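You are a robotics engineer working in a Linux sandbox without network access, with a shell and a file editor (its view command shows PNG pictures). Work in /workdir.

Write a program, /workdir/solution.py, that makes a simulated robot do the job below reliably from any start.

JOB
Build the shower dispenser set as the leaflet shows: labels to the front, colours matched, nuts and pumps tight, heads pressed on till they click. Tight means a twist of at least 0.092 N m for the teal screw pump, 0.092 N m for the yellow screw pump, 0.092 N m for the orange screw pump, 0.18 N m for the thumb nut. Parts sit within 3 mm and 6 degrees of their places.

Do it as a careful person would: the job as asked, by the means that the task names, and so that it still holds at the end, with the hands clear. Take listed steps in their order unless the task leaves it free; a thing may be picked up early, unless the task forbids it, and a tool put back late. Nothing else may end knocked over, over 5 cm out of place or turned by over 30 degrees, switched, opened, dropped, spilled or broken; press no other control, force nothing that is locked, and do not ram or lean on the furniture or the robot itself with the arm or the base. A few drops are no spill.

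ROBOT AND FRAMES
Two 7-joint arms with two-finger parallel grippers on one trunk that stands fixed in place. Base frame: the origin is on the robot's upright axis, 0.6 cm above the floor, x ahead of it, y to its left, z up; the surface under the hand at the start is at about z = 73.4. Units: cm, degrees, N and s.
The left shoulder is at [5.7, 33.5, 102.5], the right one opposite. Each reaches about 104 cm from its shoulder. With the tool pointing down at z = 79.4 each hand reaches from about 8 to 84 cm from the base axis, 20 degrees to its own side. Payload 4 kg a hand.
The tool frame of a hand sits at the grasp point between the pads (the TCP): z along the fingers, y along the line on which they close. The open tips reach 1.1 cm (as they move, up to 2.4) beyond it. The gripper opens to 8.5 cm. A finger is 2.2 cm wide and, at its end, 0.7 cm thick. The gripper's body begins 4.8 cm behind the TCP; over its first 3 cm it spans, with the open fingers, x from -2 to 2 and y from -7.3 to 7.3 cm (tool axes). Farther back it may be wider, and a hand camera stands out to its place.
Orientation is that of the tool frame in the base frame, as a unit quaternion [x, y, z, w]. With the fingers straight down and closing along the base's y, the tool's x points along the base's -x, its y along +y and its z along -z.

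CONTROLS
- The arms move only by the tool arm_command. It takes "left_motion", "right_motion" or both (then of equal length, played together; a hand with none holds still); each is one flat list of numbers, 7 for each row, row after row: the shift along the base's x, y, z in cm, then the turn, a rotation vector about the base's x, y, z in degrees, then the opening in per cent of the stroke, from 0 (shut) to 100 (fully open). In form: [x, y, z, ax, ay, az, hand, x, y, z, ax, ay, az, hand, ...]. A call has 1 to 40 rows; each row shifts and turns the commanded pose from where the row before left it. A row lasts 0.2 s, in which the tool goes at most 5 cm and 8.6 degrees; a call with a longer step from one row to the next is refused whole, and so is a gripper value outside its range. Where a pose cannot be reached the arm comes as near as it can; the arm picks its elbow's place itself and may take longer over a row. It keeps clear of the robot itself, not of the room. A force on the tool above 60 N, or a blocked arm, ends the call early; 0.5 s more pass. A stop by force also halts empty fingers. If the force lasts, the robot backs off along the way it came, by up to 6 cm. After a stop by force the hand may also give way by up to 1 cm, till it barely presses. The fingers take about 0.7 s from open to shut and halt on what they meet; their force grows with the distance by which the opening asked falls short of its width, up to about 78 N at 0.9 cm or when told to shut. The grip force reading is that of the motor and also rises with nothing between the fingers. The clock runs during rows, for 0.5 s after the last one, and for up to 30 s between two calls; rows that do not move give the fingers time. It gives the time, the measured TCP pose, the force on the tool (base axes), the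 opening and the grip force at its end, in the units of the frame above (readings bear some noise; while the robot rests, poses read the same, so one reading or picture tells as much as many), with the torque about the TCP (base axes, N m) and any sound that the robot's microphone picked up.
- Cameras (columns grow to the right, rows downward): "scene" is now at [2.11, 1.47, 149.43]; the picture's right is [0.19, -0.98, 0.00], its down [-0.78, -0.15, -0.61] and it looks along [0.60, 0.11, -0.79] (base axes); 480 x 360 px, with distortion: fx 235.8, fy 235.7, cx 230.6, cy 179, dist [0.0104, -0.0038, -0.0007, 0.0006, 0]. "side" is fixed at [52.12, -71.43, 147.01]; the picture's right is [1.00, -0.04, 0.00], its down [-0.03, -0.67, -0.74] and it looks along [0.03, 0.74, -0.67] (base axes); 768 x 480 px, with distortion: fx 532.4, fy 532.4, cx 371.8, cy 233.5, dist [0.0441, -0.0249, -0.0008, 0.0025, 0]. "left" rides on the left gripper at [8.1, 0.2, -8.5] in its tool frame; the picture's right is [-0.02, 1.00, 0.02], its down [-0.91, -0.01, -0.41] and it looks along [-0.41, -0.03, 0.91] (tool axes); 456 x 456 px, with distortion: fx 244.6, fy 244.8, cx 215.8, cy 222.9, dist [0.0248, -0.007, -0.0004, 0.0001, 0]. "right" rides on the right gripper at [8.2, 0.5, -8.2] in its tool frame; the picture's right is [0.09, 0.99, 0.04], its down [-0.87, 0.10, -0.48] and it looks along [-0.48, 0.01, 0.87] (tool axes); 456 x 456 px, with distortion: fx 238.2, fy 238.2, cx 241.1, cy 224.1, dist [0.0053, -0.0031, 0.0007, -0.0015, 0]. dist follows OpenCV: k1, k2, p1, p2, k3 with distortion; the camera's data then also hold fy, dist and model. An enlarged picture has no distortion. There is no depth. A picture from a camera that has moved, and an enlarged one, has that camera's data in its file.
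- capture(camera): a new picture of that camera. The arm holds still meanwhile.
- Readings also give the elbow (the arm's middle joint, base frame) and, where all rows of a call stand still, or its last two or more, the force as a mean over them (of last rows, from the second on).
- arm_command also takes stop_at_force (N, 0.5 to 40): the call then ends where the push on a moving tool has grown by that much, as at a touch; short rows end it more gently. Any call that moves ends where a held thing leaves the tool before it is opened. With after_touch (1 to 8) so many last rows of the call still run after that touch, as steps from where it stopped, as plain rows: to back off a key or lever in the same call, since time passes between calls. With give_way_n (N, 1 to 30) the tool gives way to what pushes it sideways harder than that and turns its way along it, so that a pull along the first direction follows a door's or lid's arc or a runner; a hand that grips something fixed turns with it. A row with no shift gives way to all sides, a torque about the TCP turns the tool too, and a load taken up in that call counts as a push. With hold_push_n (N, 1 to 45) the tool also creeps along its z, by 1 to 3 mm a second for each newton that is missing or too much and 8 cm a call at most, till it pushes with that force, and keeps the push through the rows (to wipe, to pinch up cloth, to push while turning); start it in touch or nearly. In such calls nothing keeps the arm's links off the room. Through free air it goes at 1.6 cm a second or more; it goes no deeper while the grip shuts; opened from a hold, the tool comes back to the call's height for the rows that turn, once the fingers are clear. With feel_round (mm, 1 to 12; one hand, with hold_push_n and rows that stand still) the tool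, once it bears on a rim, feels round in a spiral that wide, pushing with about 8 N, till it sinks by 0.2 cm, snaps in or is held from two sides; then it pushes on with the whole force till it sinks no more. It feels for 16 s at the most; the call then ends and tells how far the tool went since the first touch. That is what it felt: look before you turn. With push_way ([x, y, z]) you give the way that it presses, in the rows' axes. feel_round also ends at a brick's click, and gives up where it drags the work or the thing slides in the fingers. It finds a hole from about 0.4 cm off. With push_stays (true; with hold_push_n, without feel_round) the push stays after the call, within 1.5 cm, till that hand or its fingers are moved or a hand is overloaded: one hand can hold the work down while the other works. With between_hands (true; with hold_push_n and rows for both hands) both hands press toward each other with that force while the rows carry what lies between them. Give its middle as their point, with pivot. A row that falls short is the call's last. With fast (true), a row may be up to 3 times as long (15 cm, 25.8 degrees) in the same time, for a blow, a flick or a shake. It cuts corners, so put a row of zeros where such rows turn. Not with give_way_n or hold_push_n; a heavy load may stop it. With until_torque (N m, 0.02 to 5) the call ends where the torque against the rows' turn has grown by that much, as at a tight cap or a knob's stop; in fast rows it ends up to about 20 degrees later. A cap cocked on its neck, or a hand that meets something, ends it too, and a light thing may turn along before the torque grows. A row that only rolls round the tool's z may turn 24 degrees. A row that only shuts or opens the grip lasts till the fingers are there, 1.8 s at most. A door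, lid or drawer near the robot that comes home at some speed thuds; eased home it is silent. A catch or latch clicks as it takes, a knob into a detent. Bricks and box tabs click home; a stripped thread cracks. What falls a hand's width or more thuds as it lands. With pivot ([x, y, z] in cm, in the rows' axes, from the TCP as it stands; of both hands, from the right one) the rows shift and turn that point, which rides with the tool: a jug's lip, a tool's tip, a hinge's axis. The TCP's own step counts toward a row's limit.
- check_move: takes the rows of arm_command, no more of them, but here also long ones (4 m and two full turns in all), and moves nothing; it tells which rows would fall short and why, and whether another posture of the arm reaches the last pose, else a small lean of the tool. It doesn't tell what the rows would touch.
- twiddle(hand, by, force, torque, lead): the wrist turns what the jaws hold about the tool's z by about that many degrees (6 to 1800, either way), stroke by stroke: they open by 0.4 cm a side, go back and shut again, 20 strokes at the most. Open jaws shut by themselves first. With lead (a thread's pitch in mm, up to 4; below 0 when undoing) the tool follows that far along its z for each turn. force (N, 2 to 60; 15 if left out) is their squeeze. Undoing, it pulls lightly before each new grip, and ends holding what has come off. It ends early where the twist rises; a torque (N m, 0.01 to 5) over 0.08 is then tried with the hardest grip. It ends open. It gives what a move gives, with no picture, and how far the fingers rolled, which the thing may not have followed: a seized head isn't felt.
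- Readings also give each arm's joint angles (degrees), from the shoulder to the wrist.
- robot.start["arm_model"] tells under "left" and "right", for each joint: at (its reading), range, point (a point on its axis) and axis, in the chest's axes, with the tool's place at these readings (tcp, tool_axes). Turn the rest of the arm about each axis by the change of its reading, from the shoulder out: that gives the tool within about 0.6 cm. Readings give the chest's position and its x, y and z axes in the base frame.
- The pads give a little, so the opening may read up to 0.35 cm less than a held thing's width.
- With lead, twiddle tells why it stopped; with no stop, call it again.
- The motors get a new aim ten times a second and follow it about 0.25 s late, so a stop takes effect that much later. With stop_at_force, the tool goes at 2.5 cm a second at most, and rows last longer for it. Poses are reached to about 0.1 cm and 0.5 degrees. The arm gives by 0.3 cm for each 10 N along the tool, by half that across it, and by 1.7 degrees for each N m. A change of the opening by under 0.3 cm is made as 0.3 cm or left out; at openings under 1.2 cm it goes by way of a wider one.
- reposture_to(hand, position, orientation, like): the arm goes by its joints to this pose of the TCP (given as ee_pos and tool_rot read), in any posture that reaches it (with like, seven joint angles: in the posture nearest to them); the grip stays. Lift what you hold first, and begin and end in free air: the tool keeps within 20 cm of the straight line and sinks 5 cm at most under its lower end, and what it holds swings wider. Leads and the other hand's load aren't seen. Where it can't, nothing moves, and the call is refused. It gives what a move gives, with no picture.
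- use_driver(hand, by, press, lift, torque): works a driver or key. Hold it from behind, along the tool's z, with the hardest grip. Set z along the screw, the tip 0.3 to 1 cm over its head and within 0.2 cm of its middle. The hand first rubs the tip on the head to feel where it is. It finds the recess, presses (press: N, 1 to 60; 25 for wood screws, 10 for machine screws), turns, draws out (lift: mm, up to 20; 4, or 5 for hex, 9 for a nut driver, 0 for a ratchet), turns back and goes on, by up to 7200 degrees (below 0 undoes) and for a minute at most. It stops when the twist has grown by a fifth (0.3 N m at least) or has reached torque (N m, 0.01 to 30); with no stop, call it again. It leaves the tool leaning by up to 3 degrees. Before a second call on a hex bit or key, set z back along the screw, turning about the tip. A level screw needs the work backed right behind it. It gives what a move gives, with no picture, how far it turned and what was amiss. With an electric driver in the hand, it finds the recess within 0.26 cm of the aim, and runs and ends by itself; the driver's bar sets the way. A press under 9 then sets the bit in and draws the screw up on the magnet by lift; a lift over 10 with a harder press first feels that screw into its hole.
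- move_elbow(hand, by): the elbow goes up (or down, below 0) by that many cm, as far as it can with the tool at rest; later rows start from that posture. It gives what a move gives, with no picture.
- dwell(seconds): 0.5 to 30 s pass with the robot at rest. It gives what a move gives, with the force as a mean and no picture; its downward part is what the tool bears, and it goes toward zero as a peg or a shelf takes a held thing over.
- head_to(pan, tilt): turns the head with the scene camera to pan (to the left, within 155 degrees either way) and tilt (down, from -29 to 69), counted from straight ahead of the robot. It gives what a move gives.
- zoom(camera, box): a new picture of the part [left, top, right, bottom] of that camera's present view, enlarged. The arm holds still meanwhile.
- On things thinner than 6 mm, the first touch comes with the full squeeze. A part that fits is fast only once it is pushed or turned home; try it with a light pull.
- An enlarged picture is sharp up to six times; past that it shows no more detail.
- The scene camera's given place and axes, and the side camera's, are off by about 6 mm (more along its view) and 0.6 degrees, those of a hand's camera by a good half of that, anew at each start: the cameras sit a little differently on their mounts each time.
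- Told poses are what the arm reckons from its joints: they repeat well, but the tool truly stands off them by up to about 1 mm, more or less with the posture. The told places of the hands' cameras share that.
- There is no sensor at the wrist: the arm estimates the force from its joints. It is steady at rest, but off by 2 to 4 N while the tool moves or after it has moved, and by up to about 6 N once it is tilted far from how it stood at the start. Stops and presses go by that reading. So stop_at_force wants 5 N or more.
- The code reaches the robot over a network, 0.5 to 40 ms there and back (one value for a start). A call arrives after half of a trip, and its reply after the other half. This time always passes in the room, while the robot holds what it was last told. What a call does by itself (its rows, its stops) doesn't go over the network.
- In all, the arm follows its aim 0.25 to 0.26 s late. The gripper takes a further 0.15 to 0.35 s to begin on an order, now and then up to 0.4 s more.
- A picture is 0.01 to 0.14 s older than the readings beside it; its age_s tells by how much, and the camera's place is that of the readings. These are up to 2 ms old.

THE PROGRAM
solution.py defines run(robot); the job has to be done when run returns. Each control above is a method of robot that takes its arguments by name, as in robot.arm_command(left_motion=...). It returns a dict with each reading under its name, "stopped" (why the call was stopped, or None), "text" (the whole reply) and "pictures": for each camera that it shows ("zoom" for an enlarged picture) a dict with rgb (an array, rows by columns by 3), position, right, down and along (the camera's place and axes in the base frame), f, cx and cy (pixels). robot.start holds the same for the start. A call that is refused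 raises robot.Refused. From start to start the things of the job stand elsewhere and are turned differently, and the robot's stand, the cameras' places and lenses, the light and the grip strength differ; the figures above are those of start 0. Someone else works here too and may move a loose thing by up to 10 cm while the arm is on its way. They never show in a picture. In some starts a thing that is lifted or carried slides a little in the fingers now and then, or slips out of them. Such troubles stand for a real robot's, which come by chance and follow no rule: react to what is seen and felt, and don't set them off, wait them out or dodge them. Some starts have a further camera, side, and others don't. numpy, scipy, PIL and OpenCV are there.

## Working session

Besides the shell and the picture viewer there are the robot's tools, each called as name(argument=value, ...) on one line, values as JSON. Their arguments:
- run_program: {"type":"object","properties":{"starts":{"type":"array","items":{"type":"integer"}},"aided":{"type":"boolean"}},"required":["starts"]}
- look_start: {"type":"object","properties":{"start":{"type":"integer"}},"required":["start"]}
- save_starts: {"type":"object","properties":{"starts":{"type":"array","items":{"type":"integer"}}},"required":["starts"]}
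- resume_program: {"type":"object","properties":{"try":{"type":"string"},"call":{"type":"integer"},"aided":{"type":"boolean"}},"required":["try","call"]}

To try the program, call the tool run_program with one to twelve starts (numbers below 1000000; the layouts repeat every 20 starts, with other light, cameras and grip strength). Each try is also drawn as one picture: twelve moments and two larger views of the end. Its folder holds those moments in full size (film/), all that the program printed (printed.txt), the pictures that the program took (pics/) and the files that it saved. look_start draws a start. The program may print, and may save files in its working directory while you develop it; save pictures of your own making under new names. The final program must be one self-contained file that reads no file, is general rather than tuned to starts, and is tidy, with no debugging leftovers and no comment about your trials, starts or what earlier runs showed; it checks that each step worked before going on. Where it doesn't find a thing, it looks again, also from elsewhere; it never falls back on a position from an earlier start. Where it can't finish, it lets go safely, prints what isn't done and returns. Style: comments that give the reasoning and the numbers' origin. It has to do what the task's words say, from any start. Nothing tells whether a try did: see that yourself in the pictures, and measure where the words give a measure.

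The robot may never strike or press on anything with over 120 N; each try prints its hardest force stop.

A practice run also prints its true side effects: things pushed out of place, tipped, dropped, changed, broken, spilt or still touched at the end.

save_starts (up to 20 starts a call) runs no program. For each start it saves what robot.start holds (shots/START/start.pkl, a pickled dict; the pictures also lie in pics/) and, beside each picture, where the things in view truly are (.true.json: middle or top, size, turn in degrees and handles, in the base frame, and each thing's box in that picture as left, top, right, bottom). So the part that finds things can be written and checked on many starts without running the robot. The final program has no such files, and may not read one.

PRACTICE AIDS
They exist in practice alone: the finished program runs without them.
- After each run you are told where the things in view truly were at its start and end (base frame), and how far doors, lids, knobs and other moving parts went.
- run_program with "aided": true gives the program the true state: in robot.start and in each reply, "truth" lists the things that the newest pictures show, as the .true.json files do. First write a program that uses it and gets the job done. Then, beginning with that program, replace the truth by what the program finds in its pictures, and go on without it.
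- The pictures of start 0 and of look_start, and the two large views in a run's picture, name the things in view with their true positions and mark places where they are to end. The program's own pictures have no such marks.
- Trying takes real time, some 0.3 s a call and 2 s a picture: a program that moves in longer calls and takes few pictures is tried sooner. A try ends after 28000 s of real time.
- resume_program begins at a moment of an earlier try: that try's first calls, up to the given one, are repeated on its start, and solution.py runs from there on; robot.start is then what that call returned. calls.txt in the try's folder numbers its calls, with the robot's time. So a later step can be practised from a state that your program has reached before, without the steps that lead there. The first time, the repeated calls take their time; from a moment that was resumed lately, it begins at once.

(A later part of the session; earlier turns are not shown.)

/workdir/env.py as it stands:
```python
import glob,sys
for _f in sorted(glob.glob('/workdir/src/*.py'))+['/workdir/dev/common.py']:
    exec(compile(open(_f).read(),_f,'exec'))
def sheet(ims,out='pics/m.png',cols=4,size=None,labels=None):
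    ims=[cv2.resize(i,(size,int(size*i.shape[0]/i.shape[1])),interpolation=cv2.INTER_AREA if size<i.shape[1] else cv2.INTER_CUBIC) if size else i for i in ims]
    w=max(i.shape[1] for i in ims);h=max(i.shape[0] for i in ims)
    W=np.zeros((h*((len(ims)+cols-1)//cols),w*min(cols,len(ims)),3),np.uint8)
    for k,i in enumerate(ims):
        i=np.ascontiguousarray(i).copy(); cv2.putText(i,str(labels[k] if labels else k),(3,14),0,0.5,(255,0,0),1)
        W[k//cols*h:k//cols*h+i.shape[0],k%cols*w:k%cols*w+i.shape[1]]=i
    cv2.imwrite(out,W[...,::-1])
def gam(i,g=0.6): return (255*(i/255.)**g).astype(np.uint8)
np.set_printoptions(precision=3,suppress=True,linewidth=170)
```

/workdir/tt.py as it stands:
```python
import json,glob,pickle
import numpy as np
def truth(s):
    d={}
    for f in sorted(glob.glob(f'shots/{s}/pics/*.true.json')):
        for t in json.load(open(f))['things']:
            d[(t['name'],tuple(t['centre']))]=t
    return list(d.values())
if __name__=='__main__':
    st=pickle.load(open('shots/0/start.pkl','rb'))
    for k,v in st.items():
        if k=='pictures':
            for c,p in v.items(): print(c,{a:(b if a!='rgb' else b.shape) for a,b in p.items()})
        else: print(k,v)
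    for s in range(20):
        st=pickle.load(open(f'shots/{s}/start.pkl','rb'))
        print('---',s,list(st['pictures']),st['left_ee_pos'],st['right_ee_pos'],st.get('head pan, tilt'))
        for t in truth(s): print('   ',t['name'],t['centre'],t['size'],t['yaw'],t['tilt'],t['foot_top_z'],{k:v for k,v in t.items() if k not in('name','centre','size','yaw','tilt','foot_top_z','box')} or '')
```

View /workdir/start0/pics/000_side.png

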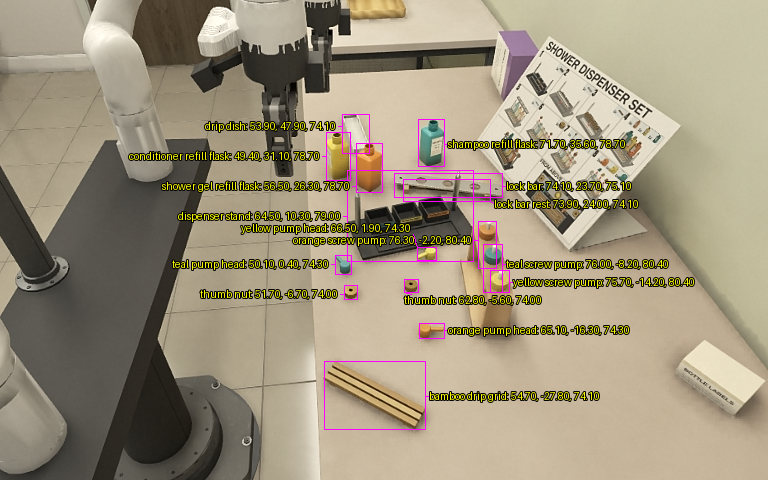

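```bash
cd /workdir && cat dev/cap2.py dev/ba.py && python tt.py | sed -n '1,60p' | cut -c1-600
```

```text
def run(robot):
    t0=time.time()
    link=Link(robot); L,R=arms=[Arm(link,'left'),Arm(link,'right')]
    out={'truth':robot.start['truth'],'views':{},'fing':{}}
    T={t['name']:t for t in robot.start['truth']}
    for a in arms:
        a.move(a.pose.at_height(104),tool_pose([30,a.sign*45,96],-a.sign*-40))
        vs=[]
        for w in (8.0,5.0,1.5):
            a.grip(w)
            z=tip_reach(w)
            sides=((1,),(-1,)) if w>4 else ((1,-1),)
            for ss in sides:
                pts=np.vstack([cube([0,s*(w/2+0.4),z-1.9],np.array([1.7,1.0,2.4])) for s in ss])
                vs.append(dumpv(a.photo(a.pose(pts))))
        out['fing'][a.side]=vs
        a.grip(8.5)
        a.move(tool_pose([20,a.sign*68,102],a.sign*120))
    def see(a,name,yaw,ang,targets=None,z=92):
        t=T[name]; c=np.array(t['centre']); 
        if 'stand' in name: c[2]-=4
        if 'screw' in name: c[2]+=4
        d=(z+8.4-c[2])*np.tan(np.radians(ang))
        P=tool_pose(np.r_[(c+heading(yaw)*(8.1-d))[:2],z],yaw)
        if not a.can_reach(P,15): print('skip',name,yaw,ang); return
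        try: a.move(P)
        except Setback as e: print(e); return
        O=upright(t['centre'],t['yaw'])
        for tg in targets or [((0,0,0),np.array(t['size'])/2+0.5)]:
            v=dumpv(a.photo(O(cube(tg[0],np.array(tg[1])))));v['side']=a.side
            out['views'].setdefault(name,[]).append(v)
    sy=T['dispenser stand']['yaw']
    tg=[((0,0,-3),(13,6.5,3)),((6.5,0,-4),(6.5,6.3,1.5)),((-6.5,0,-4),(6.5,6.3,1.5)),((11,2.7,4.8),(1.2,1.2,1.2)),((-11,2.7,4.8),(1.2,1.2,1.2))]
    for yaw,ang in ((sy+90+15,40),(sy+180,10),(sy+270,35),(sy+270,0),(sy+350,25)):
        see(L,'dispenser stand',yaw,ang,tg,z=95)
    for n in ('drip dish','bamboo drip grid','lock bar'):
        h=T[n]['size'][0]/2
        for yaw,ang in ((60,45),(170,0),(280,45)):
            see(L,n,yaw,ang,[((0,0,0),(h+.5,2.6,1)),((h-2,0,0),(3,2.6,1)),((2-h,0,0),(3,2.6,1))])
    for yaw,ang in ((40,50),(130,0),(220,40),(280,50)):
        see(L,'shampoo refill flask',yaw,ang,[((0,0,0),(2.6,2.6,5.8)),((0,0,4),(2.5,2.5,1.8))])
    L.move(tool_pose([20,68,102],120))
    for n in ('thumb nut','teal pump head'):
        for yaw,ang in ((90,50),(200,0),(300,45),(200,50)):
            see(R,n,yaw,ang,z=89)
    for yaw,ang in ((-20,60),(-20,35),(70,50),(-60,25)):
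        see(R,'orange screw pump',yaw,ang,[((0,0,0),(1.6,1.6,6.2)),((0,0,4.3),(1.6,1.6,2))])
    pickle.dump(out,open('cap.pkl','wb'))
    print(time.time()-t0)
import sys; sys.path.insert(0,'/workdir'); sys.path.insert(0,'/workdir/dev')
from dims import *
def draw(v,pix,w,im=None,col=(255,0,0),k=2,g=0.7):
    if im is None: im=cv2.resize(gam(v.rgb,g),None,fx=k,fy=k,interpolation=cv2.INTER_CUBIC)
    for p in pix[w>0]: cv2.circle(im,tuple(np.round(((p+.5)*k-.5)*16).astype(int)),24,col,-1,cv2.LINE_AA,4)
    return im
class BA:
    def __init__(s,name,views,pose,cam=None,dims=None):
        s.fn,d=MODELS[name]; s.d=D(dims or d); s.keys=list(s.d); s.views=views; s.E=[Edges(v.rgb) for v in views]
        s.pose0=pose; s.x=np.r_[np.zeros(6),np.zeros(6) if cam is None else cam,[s.d[k] for k in s.keys]]; s.x0=s.x.copy()
        g=[tuple(np.round(v.pose.p,0)) for v in views]; u=sorted(set(g)); s.grp=[u.index(k) for k in g]
        s.x=np.r_[s.x,np.zeros(3*len(u))]; s.x0=s.x.copy(); s.ng=len(u)
    def tr(s,x):
        n=len(s.keys)
        sh=s.fn(D(zip(s.keys,x[12:12+n]))); b=Body(sh,s.pose0.moved(x[:3]).turned(x[3:6])); C=Pose(x[6:9],turn(x[9:12]))
        out=[]
        for v,g in zip(s.views,s.grp):
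            w=View(dict(rgb=v.rgb,f=v.f,cx=v.centre[0],cy=v.centre[1]),(v.pose@C).moved(x[12+n+3*g:15+n+3*g]))
            out.append(b.trace(w))
        return out
    def step(s,reach_cm,sp_pose,sp_cam,sp_dim,sp_arm=0.0,fixed=()):
        sp=np.r_[sp_pose,sp_cam,[0 if k in fixed else sp_dim for k in s.keys],[sp_arm]*3*s.ng]; I=np.nonzero(sp)[0]
        T=s.tr(s.x); Ts=[]
        for i in I:
            x=s.x.copy();x[i]+=1e-4;Ts.append(s.tr(x))
        J=[];r=[];W=[]
        for k,(pl,pix,n,w) in enumerate(T):
            m=w>0
            if not m.any(): continue
            sc=s.views[k].f/np.median(norm(pl[m]-s.views[k].pose.p))
            reach=max(1.5,reach_cm*sc)
            off,cl=s.E[k].nearest(pix[m],n[m],reach)
            J.append(np.array([((t[k][1]-pix)*n).sum(1)[m]/1e-4 for t in Ts]).T/reach); r.append(off/reach); W.append(w[m]*cl)
        J=np.vstack(J);r=np.concatenate(r);W=np.concatenate(W); dx=np.zeros(len(I))
        for it in range(8):
            e=r-J@dx; w=W/(1+(e/0.3)**2)**2*4
            dx=np.linalg.solve(J.T@(J*w[:,None])+np.diag(1/sp[I]**2),J.T@(w*r)-(s.x-s.x0)[I]/sp[I]**2)
        s.x[I]+=dx; s.sup=(w.sum()/4/len(w))
    def show(s,idx=None,cols=3,size=640):
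        T=s.tr(s.x); idx=idx or range(len(T))
        return [draw(s.views[k],T[k][1],T[k][3]) for k in idx]
    def rep(s):
        n=len(s.keys)
        print('sup %.2f'%s.sup,'pose',s.x[:6],'cam',s.x[6:12]); print('   ',', '.join('%s=%.3f'%(k,v) for k,v in zip(s.keys,s.x[12:]))); 
        if np.any(s.x[12+n:]): print('    arm',s.x[12+n:])
def tpose(t):
    p=upright([*t['centre'][:2],t['foot_top_z'][0]],t['yaw'])
    if 'head' in t['name']: p=p@Pose([0,(t['size'][1]-t['size'][0])/2,0])
    if 'screw' in t['name']: p=p.raised(t['size'][2]*(1-3.1/11.8))
    return p
stopped None
text t: 0.0
left_ee_pos: [47.63, 26.22, 100.38]
left_tool_rot: [0.0, 1.0, -0.001, 0.001]
left_contact_force: [0.0, 0.0, 0.0]
left_moment: [0.0, 0.0, 0.0]
left_grip_width: 8.51
left_gripper_force: 0.0
left_joint angles: [-32.6, 31.6, -66.0, 91.9, 29.6, 75.9, 142.4]
left_elbow: [23.69, 45.42, 138.62]
right_ee_pos: [44.05, -13.13, 109.55]
right_tool_rot: [0.0, 1.0, 0.0, 0.0]
right_contact_force: [0.0, 0.0, 0.0]
right_moment: [0.0, 0.0, 0.0]
right_grip_width: 8.51
right_gripper_force: 0.1
right_joint angles: [0.2, 20.4, -40.4, 77.4, 13.0, 86.9, 140.5]
right_elbow: [20.31, -33.6, 142.1]
chest position: [-0.02, -0.0, 102.48]
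chest axes: [[1.0, 0.0, 0.0], [0.0, 1.0, 0.0], [0.0, 0.0, 1.0]]
head pan, tilt: [10.8, 52.2]
t 0.0
left_ee_pos [47.63, 26.22, 100.38]
left_tool_rot [0.0, 1.0, -0.001, 0.001]
left_contact_force [0.0, 0.0, 0.0]
left_moment [0.0, 0.0, 0.0]
left_grip_width 8.51
left_gripper_force 0.0
left_joint angles [-32.6, 31.6, -66.0, 91.9, 29.6, 75.9, 142.4]
left_elbow [23.69, 45.42, 138.62]
right_ee_pos [44.05, -13.13, 109.55]
right_tool_rot [0.0, 1.0, 0.0, 0.0]
right_contact_force [0.0, 0.0, 0.0]
right_moment [0.0, 0.0, 0.0]
right_grip_width 8.51
right_gripper_force 0.1
right_joint angles [0.2, 20.4, -40.4, 77.4, 13.0, 86.9, 140.5]
right_elbow [20.31, -33.6, 142.1]
chest position [-0.02, -0.0, 102.48]
chest axes [[1.0, 0.0, 0.0], [0.0, 1.0, 0.0], [0.0, 0.0, 1.0]]
head pan, tilt [10.8, 52.2]
scene {'position': array([  2.11,   1.47, 149.43]), 'right': array([ 0.1869, -0.9824,  0.    ]), 'down': array([-0.7763, -0.1477, -0.6128]), 'along': array([ 0.602 ,  0.1145, -0.7903]), 'f': 235.8, 'cx': 230.6, 'cy': 179.0, 'fy': 235.7, 'dist': array([ 0.0104, -0.0038, -0.0007,  0.0006,  0.    ]), 'model': 'radial', 'age_s': 0.021, 'rgb': (360, 480, 3)}
right {'position': array([ 35.71, -12.83, 117.73]), 'right': array([-0.0924,  0.9949, -0.0401]), 'down': array([0.8702, 0.1003, 0.4823]), 'along': array([ 0.4839,  0.0097, -0.8751]), 'f': 238.2, 'cx': 241.1, 'cy': 224.1, 'fy': 238.2, 'dist': array([ 0.0053, -0.0031,  0.0007, -0.0015,  0.    ]), 'model': 'radial', 'age_s': 0.048, 'rgb': (456, 456, 3)}
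left {'position': array([ 39.5 ,  26.39, 108.87]), 'right': array([ 0.0214,  0.9995, -0.0231]), 'down': array([ 0.9096, -0.0099,  0.4155]), 'along': array([ 0.415 , -0.03  , -0.9093]), 'f': 244.6, 'cx': 215.8, 'cy': 222.9, 'fy': 244.8, 'dist': array([ 0.0248, -0.007 , -0.0004,  0.0001,  0.    ]), 'model': 'radial', 'age_s': 0.023, 'rgb': (456, 456, 3)}
side {'position': array([ 52.12, -71.43, 147.01]), 'right': array([ 0.9991, -0.0433,  0.    ]), 'down': array([-0.0292, -0.6734, -0.7387]), 'along': array([ 0.032 ,  0.738 , -0.6741]), 'f': 532.4, 'cx': 371.8, 'cy': 233.5, 'fy': 532.4, 'dist': array([ 0.0441, -0.0249, -0.0008,  0.0025,  0.    ]), 'model': 'radial', 'age_s': 0.044, 'rgb': (480, 768, 3)}
arm_model {'left': {'at': [-32.57, 31.65, -66.01, 91.87, 29.62, 75.94, 142.36], 'range': [[-175.0, 175.0], [-126.0, 126.0], [-175.0, 175.0], [2.0, 145.0], [-175.0, 175.0], [-117.0, 117.0], [-175.0, 175.0]], 'point': [[6.0, 33.0, -12.84], [5.71, 33.45, 0.0], [14.67, 39.93, 17.91], [23.69, 45.39, 36.13], [39.44, 32.55, 31.41], [47.57, 26.26, 28.86], [47.59, 26.23, 12.11]], 'axis': [[0.0, 0.0, -1.0], [-0.5383, 0.8427, 0.0], [0.4422, 0.2824, 0.8513], [0.4366, 0.7613, -0.4794], [0.7687, -0.5926, -0.241], [0.6106, 0.7919, 0.0004], [0.0019, -0.001, -1.0]], 'slides': [False, False, False, False, False
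--- 0 ['scene', 'right', 'left', 'side'] [47.63, 26.22, 100.38] [44.05, -13.13, 109.55] [10.8, 52.2]
    dispenser stand [64.5, 10.3, 79.0] [24.4, 11.5, 11.2] 15.0 0 [73.4, 84.6] 
    shampoo refill flask [71.7, 35.6, 78.7] [4.3, 4.3, 10.5] 25.0 0 [73.4, 83.9] 
    conditioner refill flask [49.4, 31.1, 78.7] [4.3, 4.3, 10.5] -68.0 0 [73.4, 83.9] 
    shower gel refill flask [56.5, 26.3, 78.7] [4.3, 4.3, 10.5] -134.0 0 [73.4, 83.9] 
    lock bar [74.1, 23.7, 75.1] [23.9, 3.8, 0.5] 166.0 0 [74.8, 75.3] 
    drip dish [53.9, 47.9, 74.1] [16.9, 4.1, 1.3] 100.0 0 [73.4, 74.7] 
    bamboo drip grid [54.7, -27.8, 74.1] [16.2, 3.4, 1.3] 147.0 0 [73.4, 74.7] 
    thumb nut [51.7, -6.7, 74.0] [2.3, 2.2, 1.1] -121.0 0 [73.4, 74.5] 
    thumb nut [62.8, -5.6, 74.0] [2.3, 2.2, 1.1] -135.0 0 [73.4, 74.5] 
    teal screw pump [76.0, -8.2, 80.4] [2.8, 2.8, 11.5] 136.0 0 [74.7, 86.2] 
    yellow screw pump [75.7, -14.2, 80.4] [2.8, 2.8, 11.5] -93.0 0 [74.7, 86.2] 
    orange screw pump [76.3, -2.2, 80.4] [2.8, 2.8, 11.5] -114.0 0 [74.7, 86.2] 
    teal pump head [50.1, 0.4, 74.3] [2.1, 4.2, 1.8] -147.0 0 [73.4, 75.2] 
```

```bash
cd /workdir && cat dev/dims.py && python - <<'E'
from tt import truth
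import numpy as np
for s in range(20):
    T=truth(s)
    print(s,' | '.join('%s %.0f,%.0f,%.0f%s'%(''.join(w[:3] for w in t['name'].split()[:2]),t['centre'][0],t['centre'][1],t['yaw'],'' if not t['tilt'] else ' T%d'%t['tilt']) for t in T))
E
```

```text
from env import *
class D(dict):
    __getattr__=dict.__getitem__
def stand(d):
    s=Shape()
    s.frame(d.hx,d.hy,d.plate,(40,20),rounding=d.pr); s.box(d.hx-.1,d.hy-.1,0,d.plate-.02)
    s.frame(d.hx,d.hy,0,(20,10),rounding=d.pr,facing=-1,weight=0.3)
    s.frame(d.fx,d.fy,d.fz2,(30,10),(0,d.fc)); s.frame(d.fx+d.fw,d.fy+d.fw,d.fz,(30,10),(0,d.fc))
    s.frame(d.fx0,d.fy0,d.plate,(30,10),(0,d.fc)); s.frame(d.fx+d.fw,d.fy+d.fw,d.plate,(30,10),(0,d.fc))
    for k in (-1,1):
        s.box(d.fx+d.fw,d.fw/2,0,d.fz2,(0,d.fc+k*(d.fy+d.fw/2)));s.box(d.fw/2,d.fy+d.fw,0,d.fz2,(k*(d.fx+d.fw/2),d.fc))
    for i in (-1,0,1):
        at=(i*d.pitch,d.row)
        s.frame(d.po,d.po,d.pz,(10,10),at); s.frame(d.pi,d.pi,d.pz2,(10,10),at)
        s.frame(d.pi0,d.pi0,d.pfloor,(10,10),at); s.frame(d.po0,d.po0,d.plate,(10,10),at)
        w=(d.po-d.pi)/2
        for k in (-1,1):
            s.box(d.po,w,0,d.pz2,(at[0],at[1]+k*(d.po-w)));s.box(w,d.po,0,d.pz2,(at[0]+k*(d.po-w),at[1]))
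        s.line((at[0]-2,d.row-d.po-0.01,d.lz),(at[0]+2,d.row-d.po-0.01,d.lz),8)
    for k in (-1,1):
        at=(k*d.px,d.py)
        s.drum(d.postr,d.plate,d.postz,30,at); s.ring(d.postr,d.postz,24,at)
        s.drum(d.studr,d.postz,d.studz-.3,8,at); s.ring(d.tipr,d.studz,12,at)
    return s
def dish(d):
    s=Shape()
    s.frame(d.hx,d.hy,d.z,(50,16)); s.frame(d.ix,d.iy,d.z2,(50,16))
    s.frame(d.bx,d.by,0.03,(50,16),weight=.5); s.frame(d.jx,d.jy,d.floor,(50,16),weight=.5)
    for k in (-1,1):
        w=(d.hx-d.ix)/2
        s.box(d.hx,w,0,d.z2,(0,k*(d.hy-w)));s.box(w,d.hy,0,d.z2,(k*(d.hx-w),0))
    return s
def grid(d):
    s=Shape()
    for k in (-1,0,1):
        s.frame(d.hx,d.sw,d.z,(50,5),(0,k*d.pitch)); s.frame(d.hx,d.sw,d.z0,(50,5),(0,k*d.pitch),weight=.5)
        s.box(d.hx,d.sw,d.z0,d.z,(0,k*d.pitch))
    for k in (-1,1):
        s.frame(d.bw,d.by,0.02,(5,0),(k*d.bx,0)); s.box(d.bw,d.by,0,d.z0,(k*d.bx,0))
        for i in (-1,1):
            for j in (-1,1): s.line((k*d.bx+i*d.bw,j*d.by,0),(k*d.bx+i*d.bw,j*d.by,d.z0),3)
    return s
def bar(d):
    s=Shape()
    s.frame(d.hx,d.hy,d.z,(60,14)); s.frame(d.hx,d.hy,0,(60,14),weight=.5); s.box(d.hx,d.hy,0,d.z)
    for k in (-1,0,1): s.ring(d.R,d.z,30,(k*d.pitch,0))
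    for k in (-1,1): s.ring(d.r,d.z,20,(k*d.px,0))
    return s
def flask(d):
    s=Shape(); h,r=d.h,d.r
    s.frame(h,h,d.z,(10,10),rounding=r); s.frame(h,h,0,(10,10),rounding=r,facing=-1,weight=.3)
    for i in (-1,1):
        for j in (-1,1): s.line((i*(h-r),j*(h-r),r),(i*(h-r),j*(h-r),d.z-r),24,1,r,(i,j,0))
    s.box(h,h-r,r,d.z-r);s.box(h-r,h,r,d.z-r);s.box(h-r,h-r,0,d.z)
    s.drum(d.nr,d.z,d.top,10); s.ring(d.R,d.top,36); s.ring(d.Ri,d.top,36); s.ring(d.nr0,d.z,24,weight=.5)
    for z in (d.l0,d.l1): s.line((-d.lx,-h-.01,z),(d.lx,-h-.01,z),8)
    for x in (-d.lx,d.lx): s.line((x,-h-.01,d.l0),(x,-h-.01,d.l1),8)
    return s
def nut(d):
    s=Shape(); s.ring(d.R,d.z,48); s.drum(d.R2,0,d.z,6); s.ring(d.r,d.z,24); s.ring(d.r2,d.z2,24); s.ring(d.R,0,48,weight=.4)
    return s
def head(d):
    s=Shape(); s.ring(d.R,d.z1,48); s.ring(d.Rt,d.z,48,weight=.4); s.drum(d.R,0,d.z1,8); s.ring(d.R0,0,48,weight=.4)
    s.drums.append((np.zeros(2),d.Rt,0,d.z))
    r=d.r
    for i in (-1,1):
        for j in (-1,1):
            s.line((i*(d.sw-r),-1.2,d.sz0+j*(d.sh-r)),(i*(d.sw-r),-d.L+r,d.sz1+j*(d.sh-r)),12,1,r,(i,0,j))
        s.line((-d.sw+r,-d.L+r,d.sz1+i*(d.sh-r)),(d.sw-r,-d.L+r,d.sz1+i*(d.sh-r)),4,1,r,(0,-1,i))
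    s.box(d.sw,1,d.sz1-d.sh+.1,d.sz1+d.sh-.05,(0,-2))
    return s
def pump(d):
    s=Shape(); s.ring(d.R,d.z1,48); s.ring(d.Rt,d.z,48,weight=.4); s.drum(d.R2,0,d.z1,8); s.ring(d.R,0,48,weight=.6)
    s.drums[-1]=(np.zeros(2),d.R,0,d.z1); s.drums.append((np.zeros(2),d.Rt,0,d.z))
    s.drum(d.sr,d.z,d.sz1,10); s.ring(d.sr,d.sz1,20); s.ring(d.srt,d.sz,20,weight=.4)
    return s
S=0.98
MODELS={'dispenser stand':(stand,D(hx=12.55,hy=5.9,plate=.8,pr=.2,fx=8.85,fy=2.25,fx0=8.85,fy0=2.25,fz=1.1,fc=-3.0,fw=.2,pitch=6.27,row=2.9,po=2.65,po0=2.65,pz=3.1,pz2=3.1,pi=2.4,pi0=2.35,pfloor=.8,lz=2.2,px=11.1,py=2.9,postr=.6,postz=9.4,studr=.29,studz=11.5,tipr=.15)),
'drip dish':(dish,D(hx=8.72,hy=2.14,z=1.37,ix=8.5,iy=1.92,bx=8.7,by=2.1,jx=8.45,jy=1.88,floor=.3)),
'bamboo drip grid':(grid,D(hx=8.31,sw=.49,pitch=1.27,z=1.37,z0=.6,bx=6.4,bw=.5,by=1.76)),
'lock bar':(bar,D(hx=12.27,hy=1.96,z=.49,R=1.25,r=.38,pitch=6.27,px=11.1)),
'shampoo refill flask':(flask,D(h=2.2,r=.5,z=8.5,nr=1.08,nr0=1.05,top=10.8,R=1.08,Ri=.85,l0=3,l1=7,lx=1.6)),
'thumb nut':(nut,D(R=1.13,R2=1.16,z=1.17,r=.36,r2=.28,z2=1.1)),
'teal pump head':(head,D(R=1.05,R0=1.05,Rt=.92,z=1.8,z1=1.68,r=.12,sw=.36,sh=.3,L=3.25,sz0=1.35,sz1=1.25)),
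'orange screw pump':(pump,D(R=1.39,R2=1.42,Rt=1.25,z1=1.5,z=1.65,sr=.37,srt=.3,sz1=3.0,sz=3.1)),}

MODELS['dispenser stand'][1].update(hx=12.569, hy=5.894, plate=0.98, pr=0.207, fx=8.78, fy=2.19, fx0=8.78, fy0=2.19, fz=1.37,fz2=1.22, fc=-2.924, fw=0.29, pitch=6.189, row=2.808, po=2.576, po0=2.579, pz=3.47, pz2=3.32, pi=2.278, pi0=2.278, pfloor=0.98, lz=2.47, px=11.028, py=2.808, postr=0.573, postz=9.93, studr=0.292, studz=11.48, tipr=0.190)
MODELS['drip dish'][1].update(hx=8.7,hy=2.12,ix=8.41,iy=1.83,jx=8.41,jy=1.83,z2=1.22)
MODELS['shampoo refill flask'][1].update(h=2.198, r=0.643, z=8.97, nr=1.162, nr0=1.169, top=10.8, R=1.128, Ri=0.912, l0=2.95, l1=7.55, lx=1.553)
MODELS['lock bar'][1].update(hx=12.263, hy=1.920, z=0.5, R=1.251, r=0.357, pitch=6.191, px=11.021)
0 dissta 64,10,15 | sharef 72,36,25 | conref 49,31,-68 | shogel 56,26,-134 | locbar 74,24,166 | dridis 54,48,100 | bamdri 55,-28,147 | thunut 52,-7,-121 | thunut 63,-6,-135 | teascr 76,-8,136 | yelscr 76,-14,-93 | orascr 76,-2,-114 | teapum 50,0,-147 | yelpum 66,2,-61 | orapum 65,-16,86 | locbar 74,24,170
1 dissta 49,5,8 | sharef 31,38,-152 | conref 28,6,53 | shogel 71,42,24 | locbar 40,41,-59 T4 | dridis 41,21,-179 | bamdri 31,-13,88 | thunut 46,-16,-103 | thunut 38,-24,107 | teascr 59,-29,-79 | yelscr 57,-23,-179 | orascr 54,-17,-104 | teapum 48,-25,-125 | yelpum 40,-7,-70 | orapum 37,-16,52 | pumrac 57,-23,-68
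2 dissta 55,2,82 | sharef 73,27,-34 | conref 72,43,-1 | shogel 41,43,-102 | locbar 34,22,86 | dridis 39,-3,-104 | bamdri 44,25,108 | thunut 37,-18,-96 | thunut 36,-26,-122 | teascr 61,-20,39 | yelscr 65,-32,5 | orascr 63,-26,146 | teapum 51,-33,-56 | yelpum 50,-16,-42 | orapum 51,-22,-117 | locbar 34,21,98
3 dissta 58,-5,-64 | sharef 59,20,67 | conref 66,18,-103 | shogel 64,34,73 | locbar 51,23,-94 | dridis 40,15,112 | bamdri 41,-8,71 | thunut 38,-30,-43 | thunut 50,-24,-108 | teascr 62,-37,-172 | yelscr 60,-43,95 | orascr 64,-31,-81 | teapum 40,-40,-167 | yelpum 49,-43,-38 | orapum 45,-21,84 | pumrac 62,-37,-106
4 dissta 61,13,163 | sharef 65,53,68 | conref 37,36,17 | shogel 66,34,-56 | locbar 47,44,-76 | dridis 39,19,-93 | bamdri 38,-1,84 | thunut 43,-12,-165 | thunut 44,-22,-60 | teascr 70,-17,172 | yelscr 71,-24,152 | orascr 69,-11,-89 | teapum 62,-25,-134 | yelpum 58,-8,-114 | orapum 61,-16,-69 | pumrac 70,-17,-82
5 dissta 59,7,123 | sharef 70,36,84 | conref 85,36,-123 | shogel 49,30,-162 | locbar 58,36,112 | dridis 41,18,-93 | bamdri 40,-10,-94 | thunut 45,-15,62 | thunut 44,-29,170 | teascr 71,-22,8 | yelscr 68,-27,61 | orascr 65,-32,71 | teapum 51,-28,-105 | yelpum 51,-19,-68 | orapum 50,-23,-56 | pumrac 68,-27,-119
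6 dissta 48,9,-91 | sharef 62,47,63 | conref 64,14,169 | shogel 57,29,43 | locbar 46,46,-63 T4 | dridis 32,25,70 | bamdri 30,-6,76 | thunut 38,-5,-99 | thunut 38,-15,-92 | teascr 58,-24,-46 | yelscr 59,-12,-32 | orascr 58,-18,59 | teapum 43,-29,-140 | yelpum 50,-10,-109 | orapum 48,-18,-49 | pumrac 58,-18,-95
7 dissta 66,22,-71 | sharef 69,40,138 | conref 44,-3,-154 | shogel 69,6,-91 | locbar 40,28,71 | dridis 58,-8,90 | bamdri 49,29,-95 | thunut 58,-39,-44 | thunut 44,-40,-112 | teascr 72,-26,-103 | yelscr 73,-20,52 | orascr 74,-14,10 | teapum 60,-22,-40 | yelpum 39,-25,139 | orapum 50,-22,-71 | locbar 39,28,-92
8 dissta 50,13,16 | sharef 50,32,-121 | conref 63,41,14 | shogel 62,27,-34 | locbar 38,37,78 | dridis 31,2,-99 | bamdri 29,21,-93 | thunut 40,-14,-49 | thunut 41,-1,-61 | teascr 63,-20,-123 | yelscr 60,-15,-142 | orascr 56,-10,72 | teapum 45,-22,-74 | yelpum 42,-8,-62 | orapum 33,-14,-76 | pumrac 60,-15,-57
9 dissta 57,-5,-93 | sharef 70,-6,-135 | conref 68,10,-158 | shogel 74,29,-1 | locbar 41,7,-107 | dridis 58,21,110 | bamdri 39,-15,-169 | thunut 52,-42,86 | thunut 41,-26,164 | teascr 65,-31,-124 | yelscr 60,-43,91 | orascr 62,-37,162 | teapum 33,-42,-2 | yelpum 39,-35,-147 | orapum 53,-31,-59 | pumrac 62,-37,-111
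10 dissta 45,-1,-15 | sharef 76,21,175 | conref 58,12,-48 | shogel 50,48,-16 | locbar 46,25,123 | dridis 32,-17,-97 | bamdri 36,21,-98 | thunut 52,-14,-16 | thunut 37,-24,-90 | teascr 58,-27,-34 | yelscr 57,-39,-42 | orascr 57,-33,140 | teapum 43,-26,138 | yelpum 49,-36,131 | orapum 50,-22,-18 | locbar 46,25,-66
11 dissta 51,13,-93 | sharef 67,41,-30 | conref 64,18,118 | shogel 65,30,81 | locbar 37,30,-94 | dridis 46,43,92 | bamdri 35,14,-9 | thunut 33,-8,-84 | thunut 46,-25,-116 | teascr 63,-7,-21 | yelscr 64,-20,-17 | orascr 64,-14,48 | teapum 50,-14,66 | yelpum 52,-5,-105 | orapum 41,-16,-125 | pumrac 64,-14,-87
12 dissta 62,8,-93 | sharef 56,48,157 | conref 68,30,5 | shogel 41,20,-172 | locbar 48,40,108 | dridis 44,6,-123 | bamdri 38,-18,97 | thunut 45,-13,-105 | thunut 56,-21,162 | teascr 68,-20,52 | yelscr 70,-14,-88 | orascr 67,-26,90 | teapum 44,-9,-61 | yelpum 55,-25,-93 | orapum 46,-24,142 | pumrac 68,-20,-103
13 dissta 50,5,-101 | sharef 70,38,-96 | conref 37,18,-69 | shogel 56,37,16 | locbar 47,40,-71 | dridis 67,5,-108 | bamdri 33,0,71 | thunut 30,-21,-56 | thunut 30,-30,-112 | teascr 63,-30,-141 | yelscr 61,-16,-163 | orascr 62,-23,-74 | teapum 46,-19,119 | yelpum 35,-33,-132 | orapum 41,-23,-135 | locbar 47,40,-76
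14 dissta 47,5,-99 | sharef 70,32,161 | conref 60,25,87 | shogel 60,1,-45 | locbar 49,33,-73 | dridis 36,21,-94 | bamdri 28,-5,66 | thunut 28,-22,-98 | thunut 35,-21,-124 | teascr 56,-33,4 | yelscr 55,-20,-100 | orascr 56,-27,-137 | teapum 35,-27,-141 | yelpum 44,-21,-84 | orapum 44,-14,-88 | pumrac 56,-27,-87
15 dissta 52,21,-70 | sharef 56,42,180 | conref 64,31,171 | shogel 74,65,75 | locbar 42,56,105 | dridis 33,31,-64 | bamdri 38,14,-3 | thunut 36,-8,-58 | thunut 45,-13,-57 | teascr 66,-3,-110 | yelscr 66,-9,-42 | orascr 67,-15,116 | teapum 40,-5,124 | yelpum 40,6,-91 | orapum 59,-13,84 | locbar 43,55,-82
16 dissta 54,0,7 | sharef 62,31,97 | conref 36,35,105 | shogel 50,43,32 | locbar 51,28,-116 | dridis 40,20,-87 | bamdri 36,-21,87 | thunut 43,-25,-100 | thunut 50,-33,-147 | teascr 61,-22,52 | yelscr 64,-16,134 | orascr 67,-11,-84 | teapum 42,-16,25 | yelpum 52,-16,-84 | orapum 55,-29,-22 | pumrac 64,-16,-119
17 dissta 62,4,179 | sharef 40,30,-17 | conref 64,27,-116 | shogel 41,41,-147 | locbar 51,44,-74 | dridis 43,-4,98 | bamdri 43,19,158 | thunut 48,-21,-98 | thunut 40,-24,-65 | teascr 69,-24,-38 | yelscr 71,-11,38 | orascr 70,-18,129 | teapum 57,-14,-82 | yelpum 57,-29,78 | orapum 58,-21,-28 | pumrac 70,-18,-99
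18 dissta 61,23,-7 | sharef 59,35,50 | conref 72,37,-10 | shogel 38,29,89 | locbar 47,46,79 | dridis 42,14,90 | bamdri 66,8,-155 | thunut 47,-3,56 | thunut 41,-12,-112 | teascr 70,-8,-46 | yelscr 71,-21,-87 | orascr 70,-15,17 | teapum 48,-21,-78 | yelpum 61,-16,110 | orapum 57,-3,157 | pumrac 70,-15,-87
19 dissta 59,14,87 | sharef 44,26,97 | conref 62,37,104 | shogel 74,45,-162 | locbar 46,45,-108 | dridis 38,6,-108 | bamdri 34,28,75 | thunut 40,-6,-104 | thunut 36,-16,-93 | teascr 64,-19,26 | yelscr 65,-25,5 | orascr 63,-12,-83 | teapum 46,-21,-123 | yelpum 50,-12,-112 | orapum 41,-15,-63 | pumrac 64,-19,-83
```

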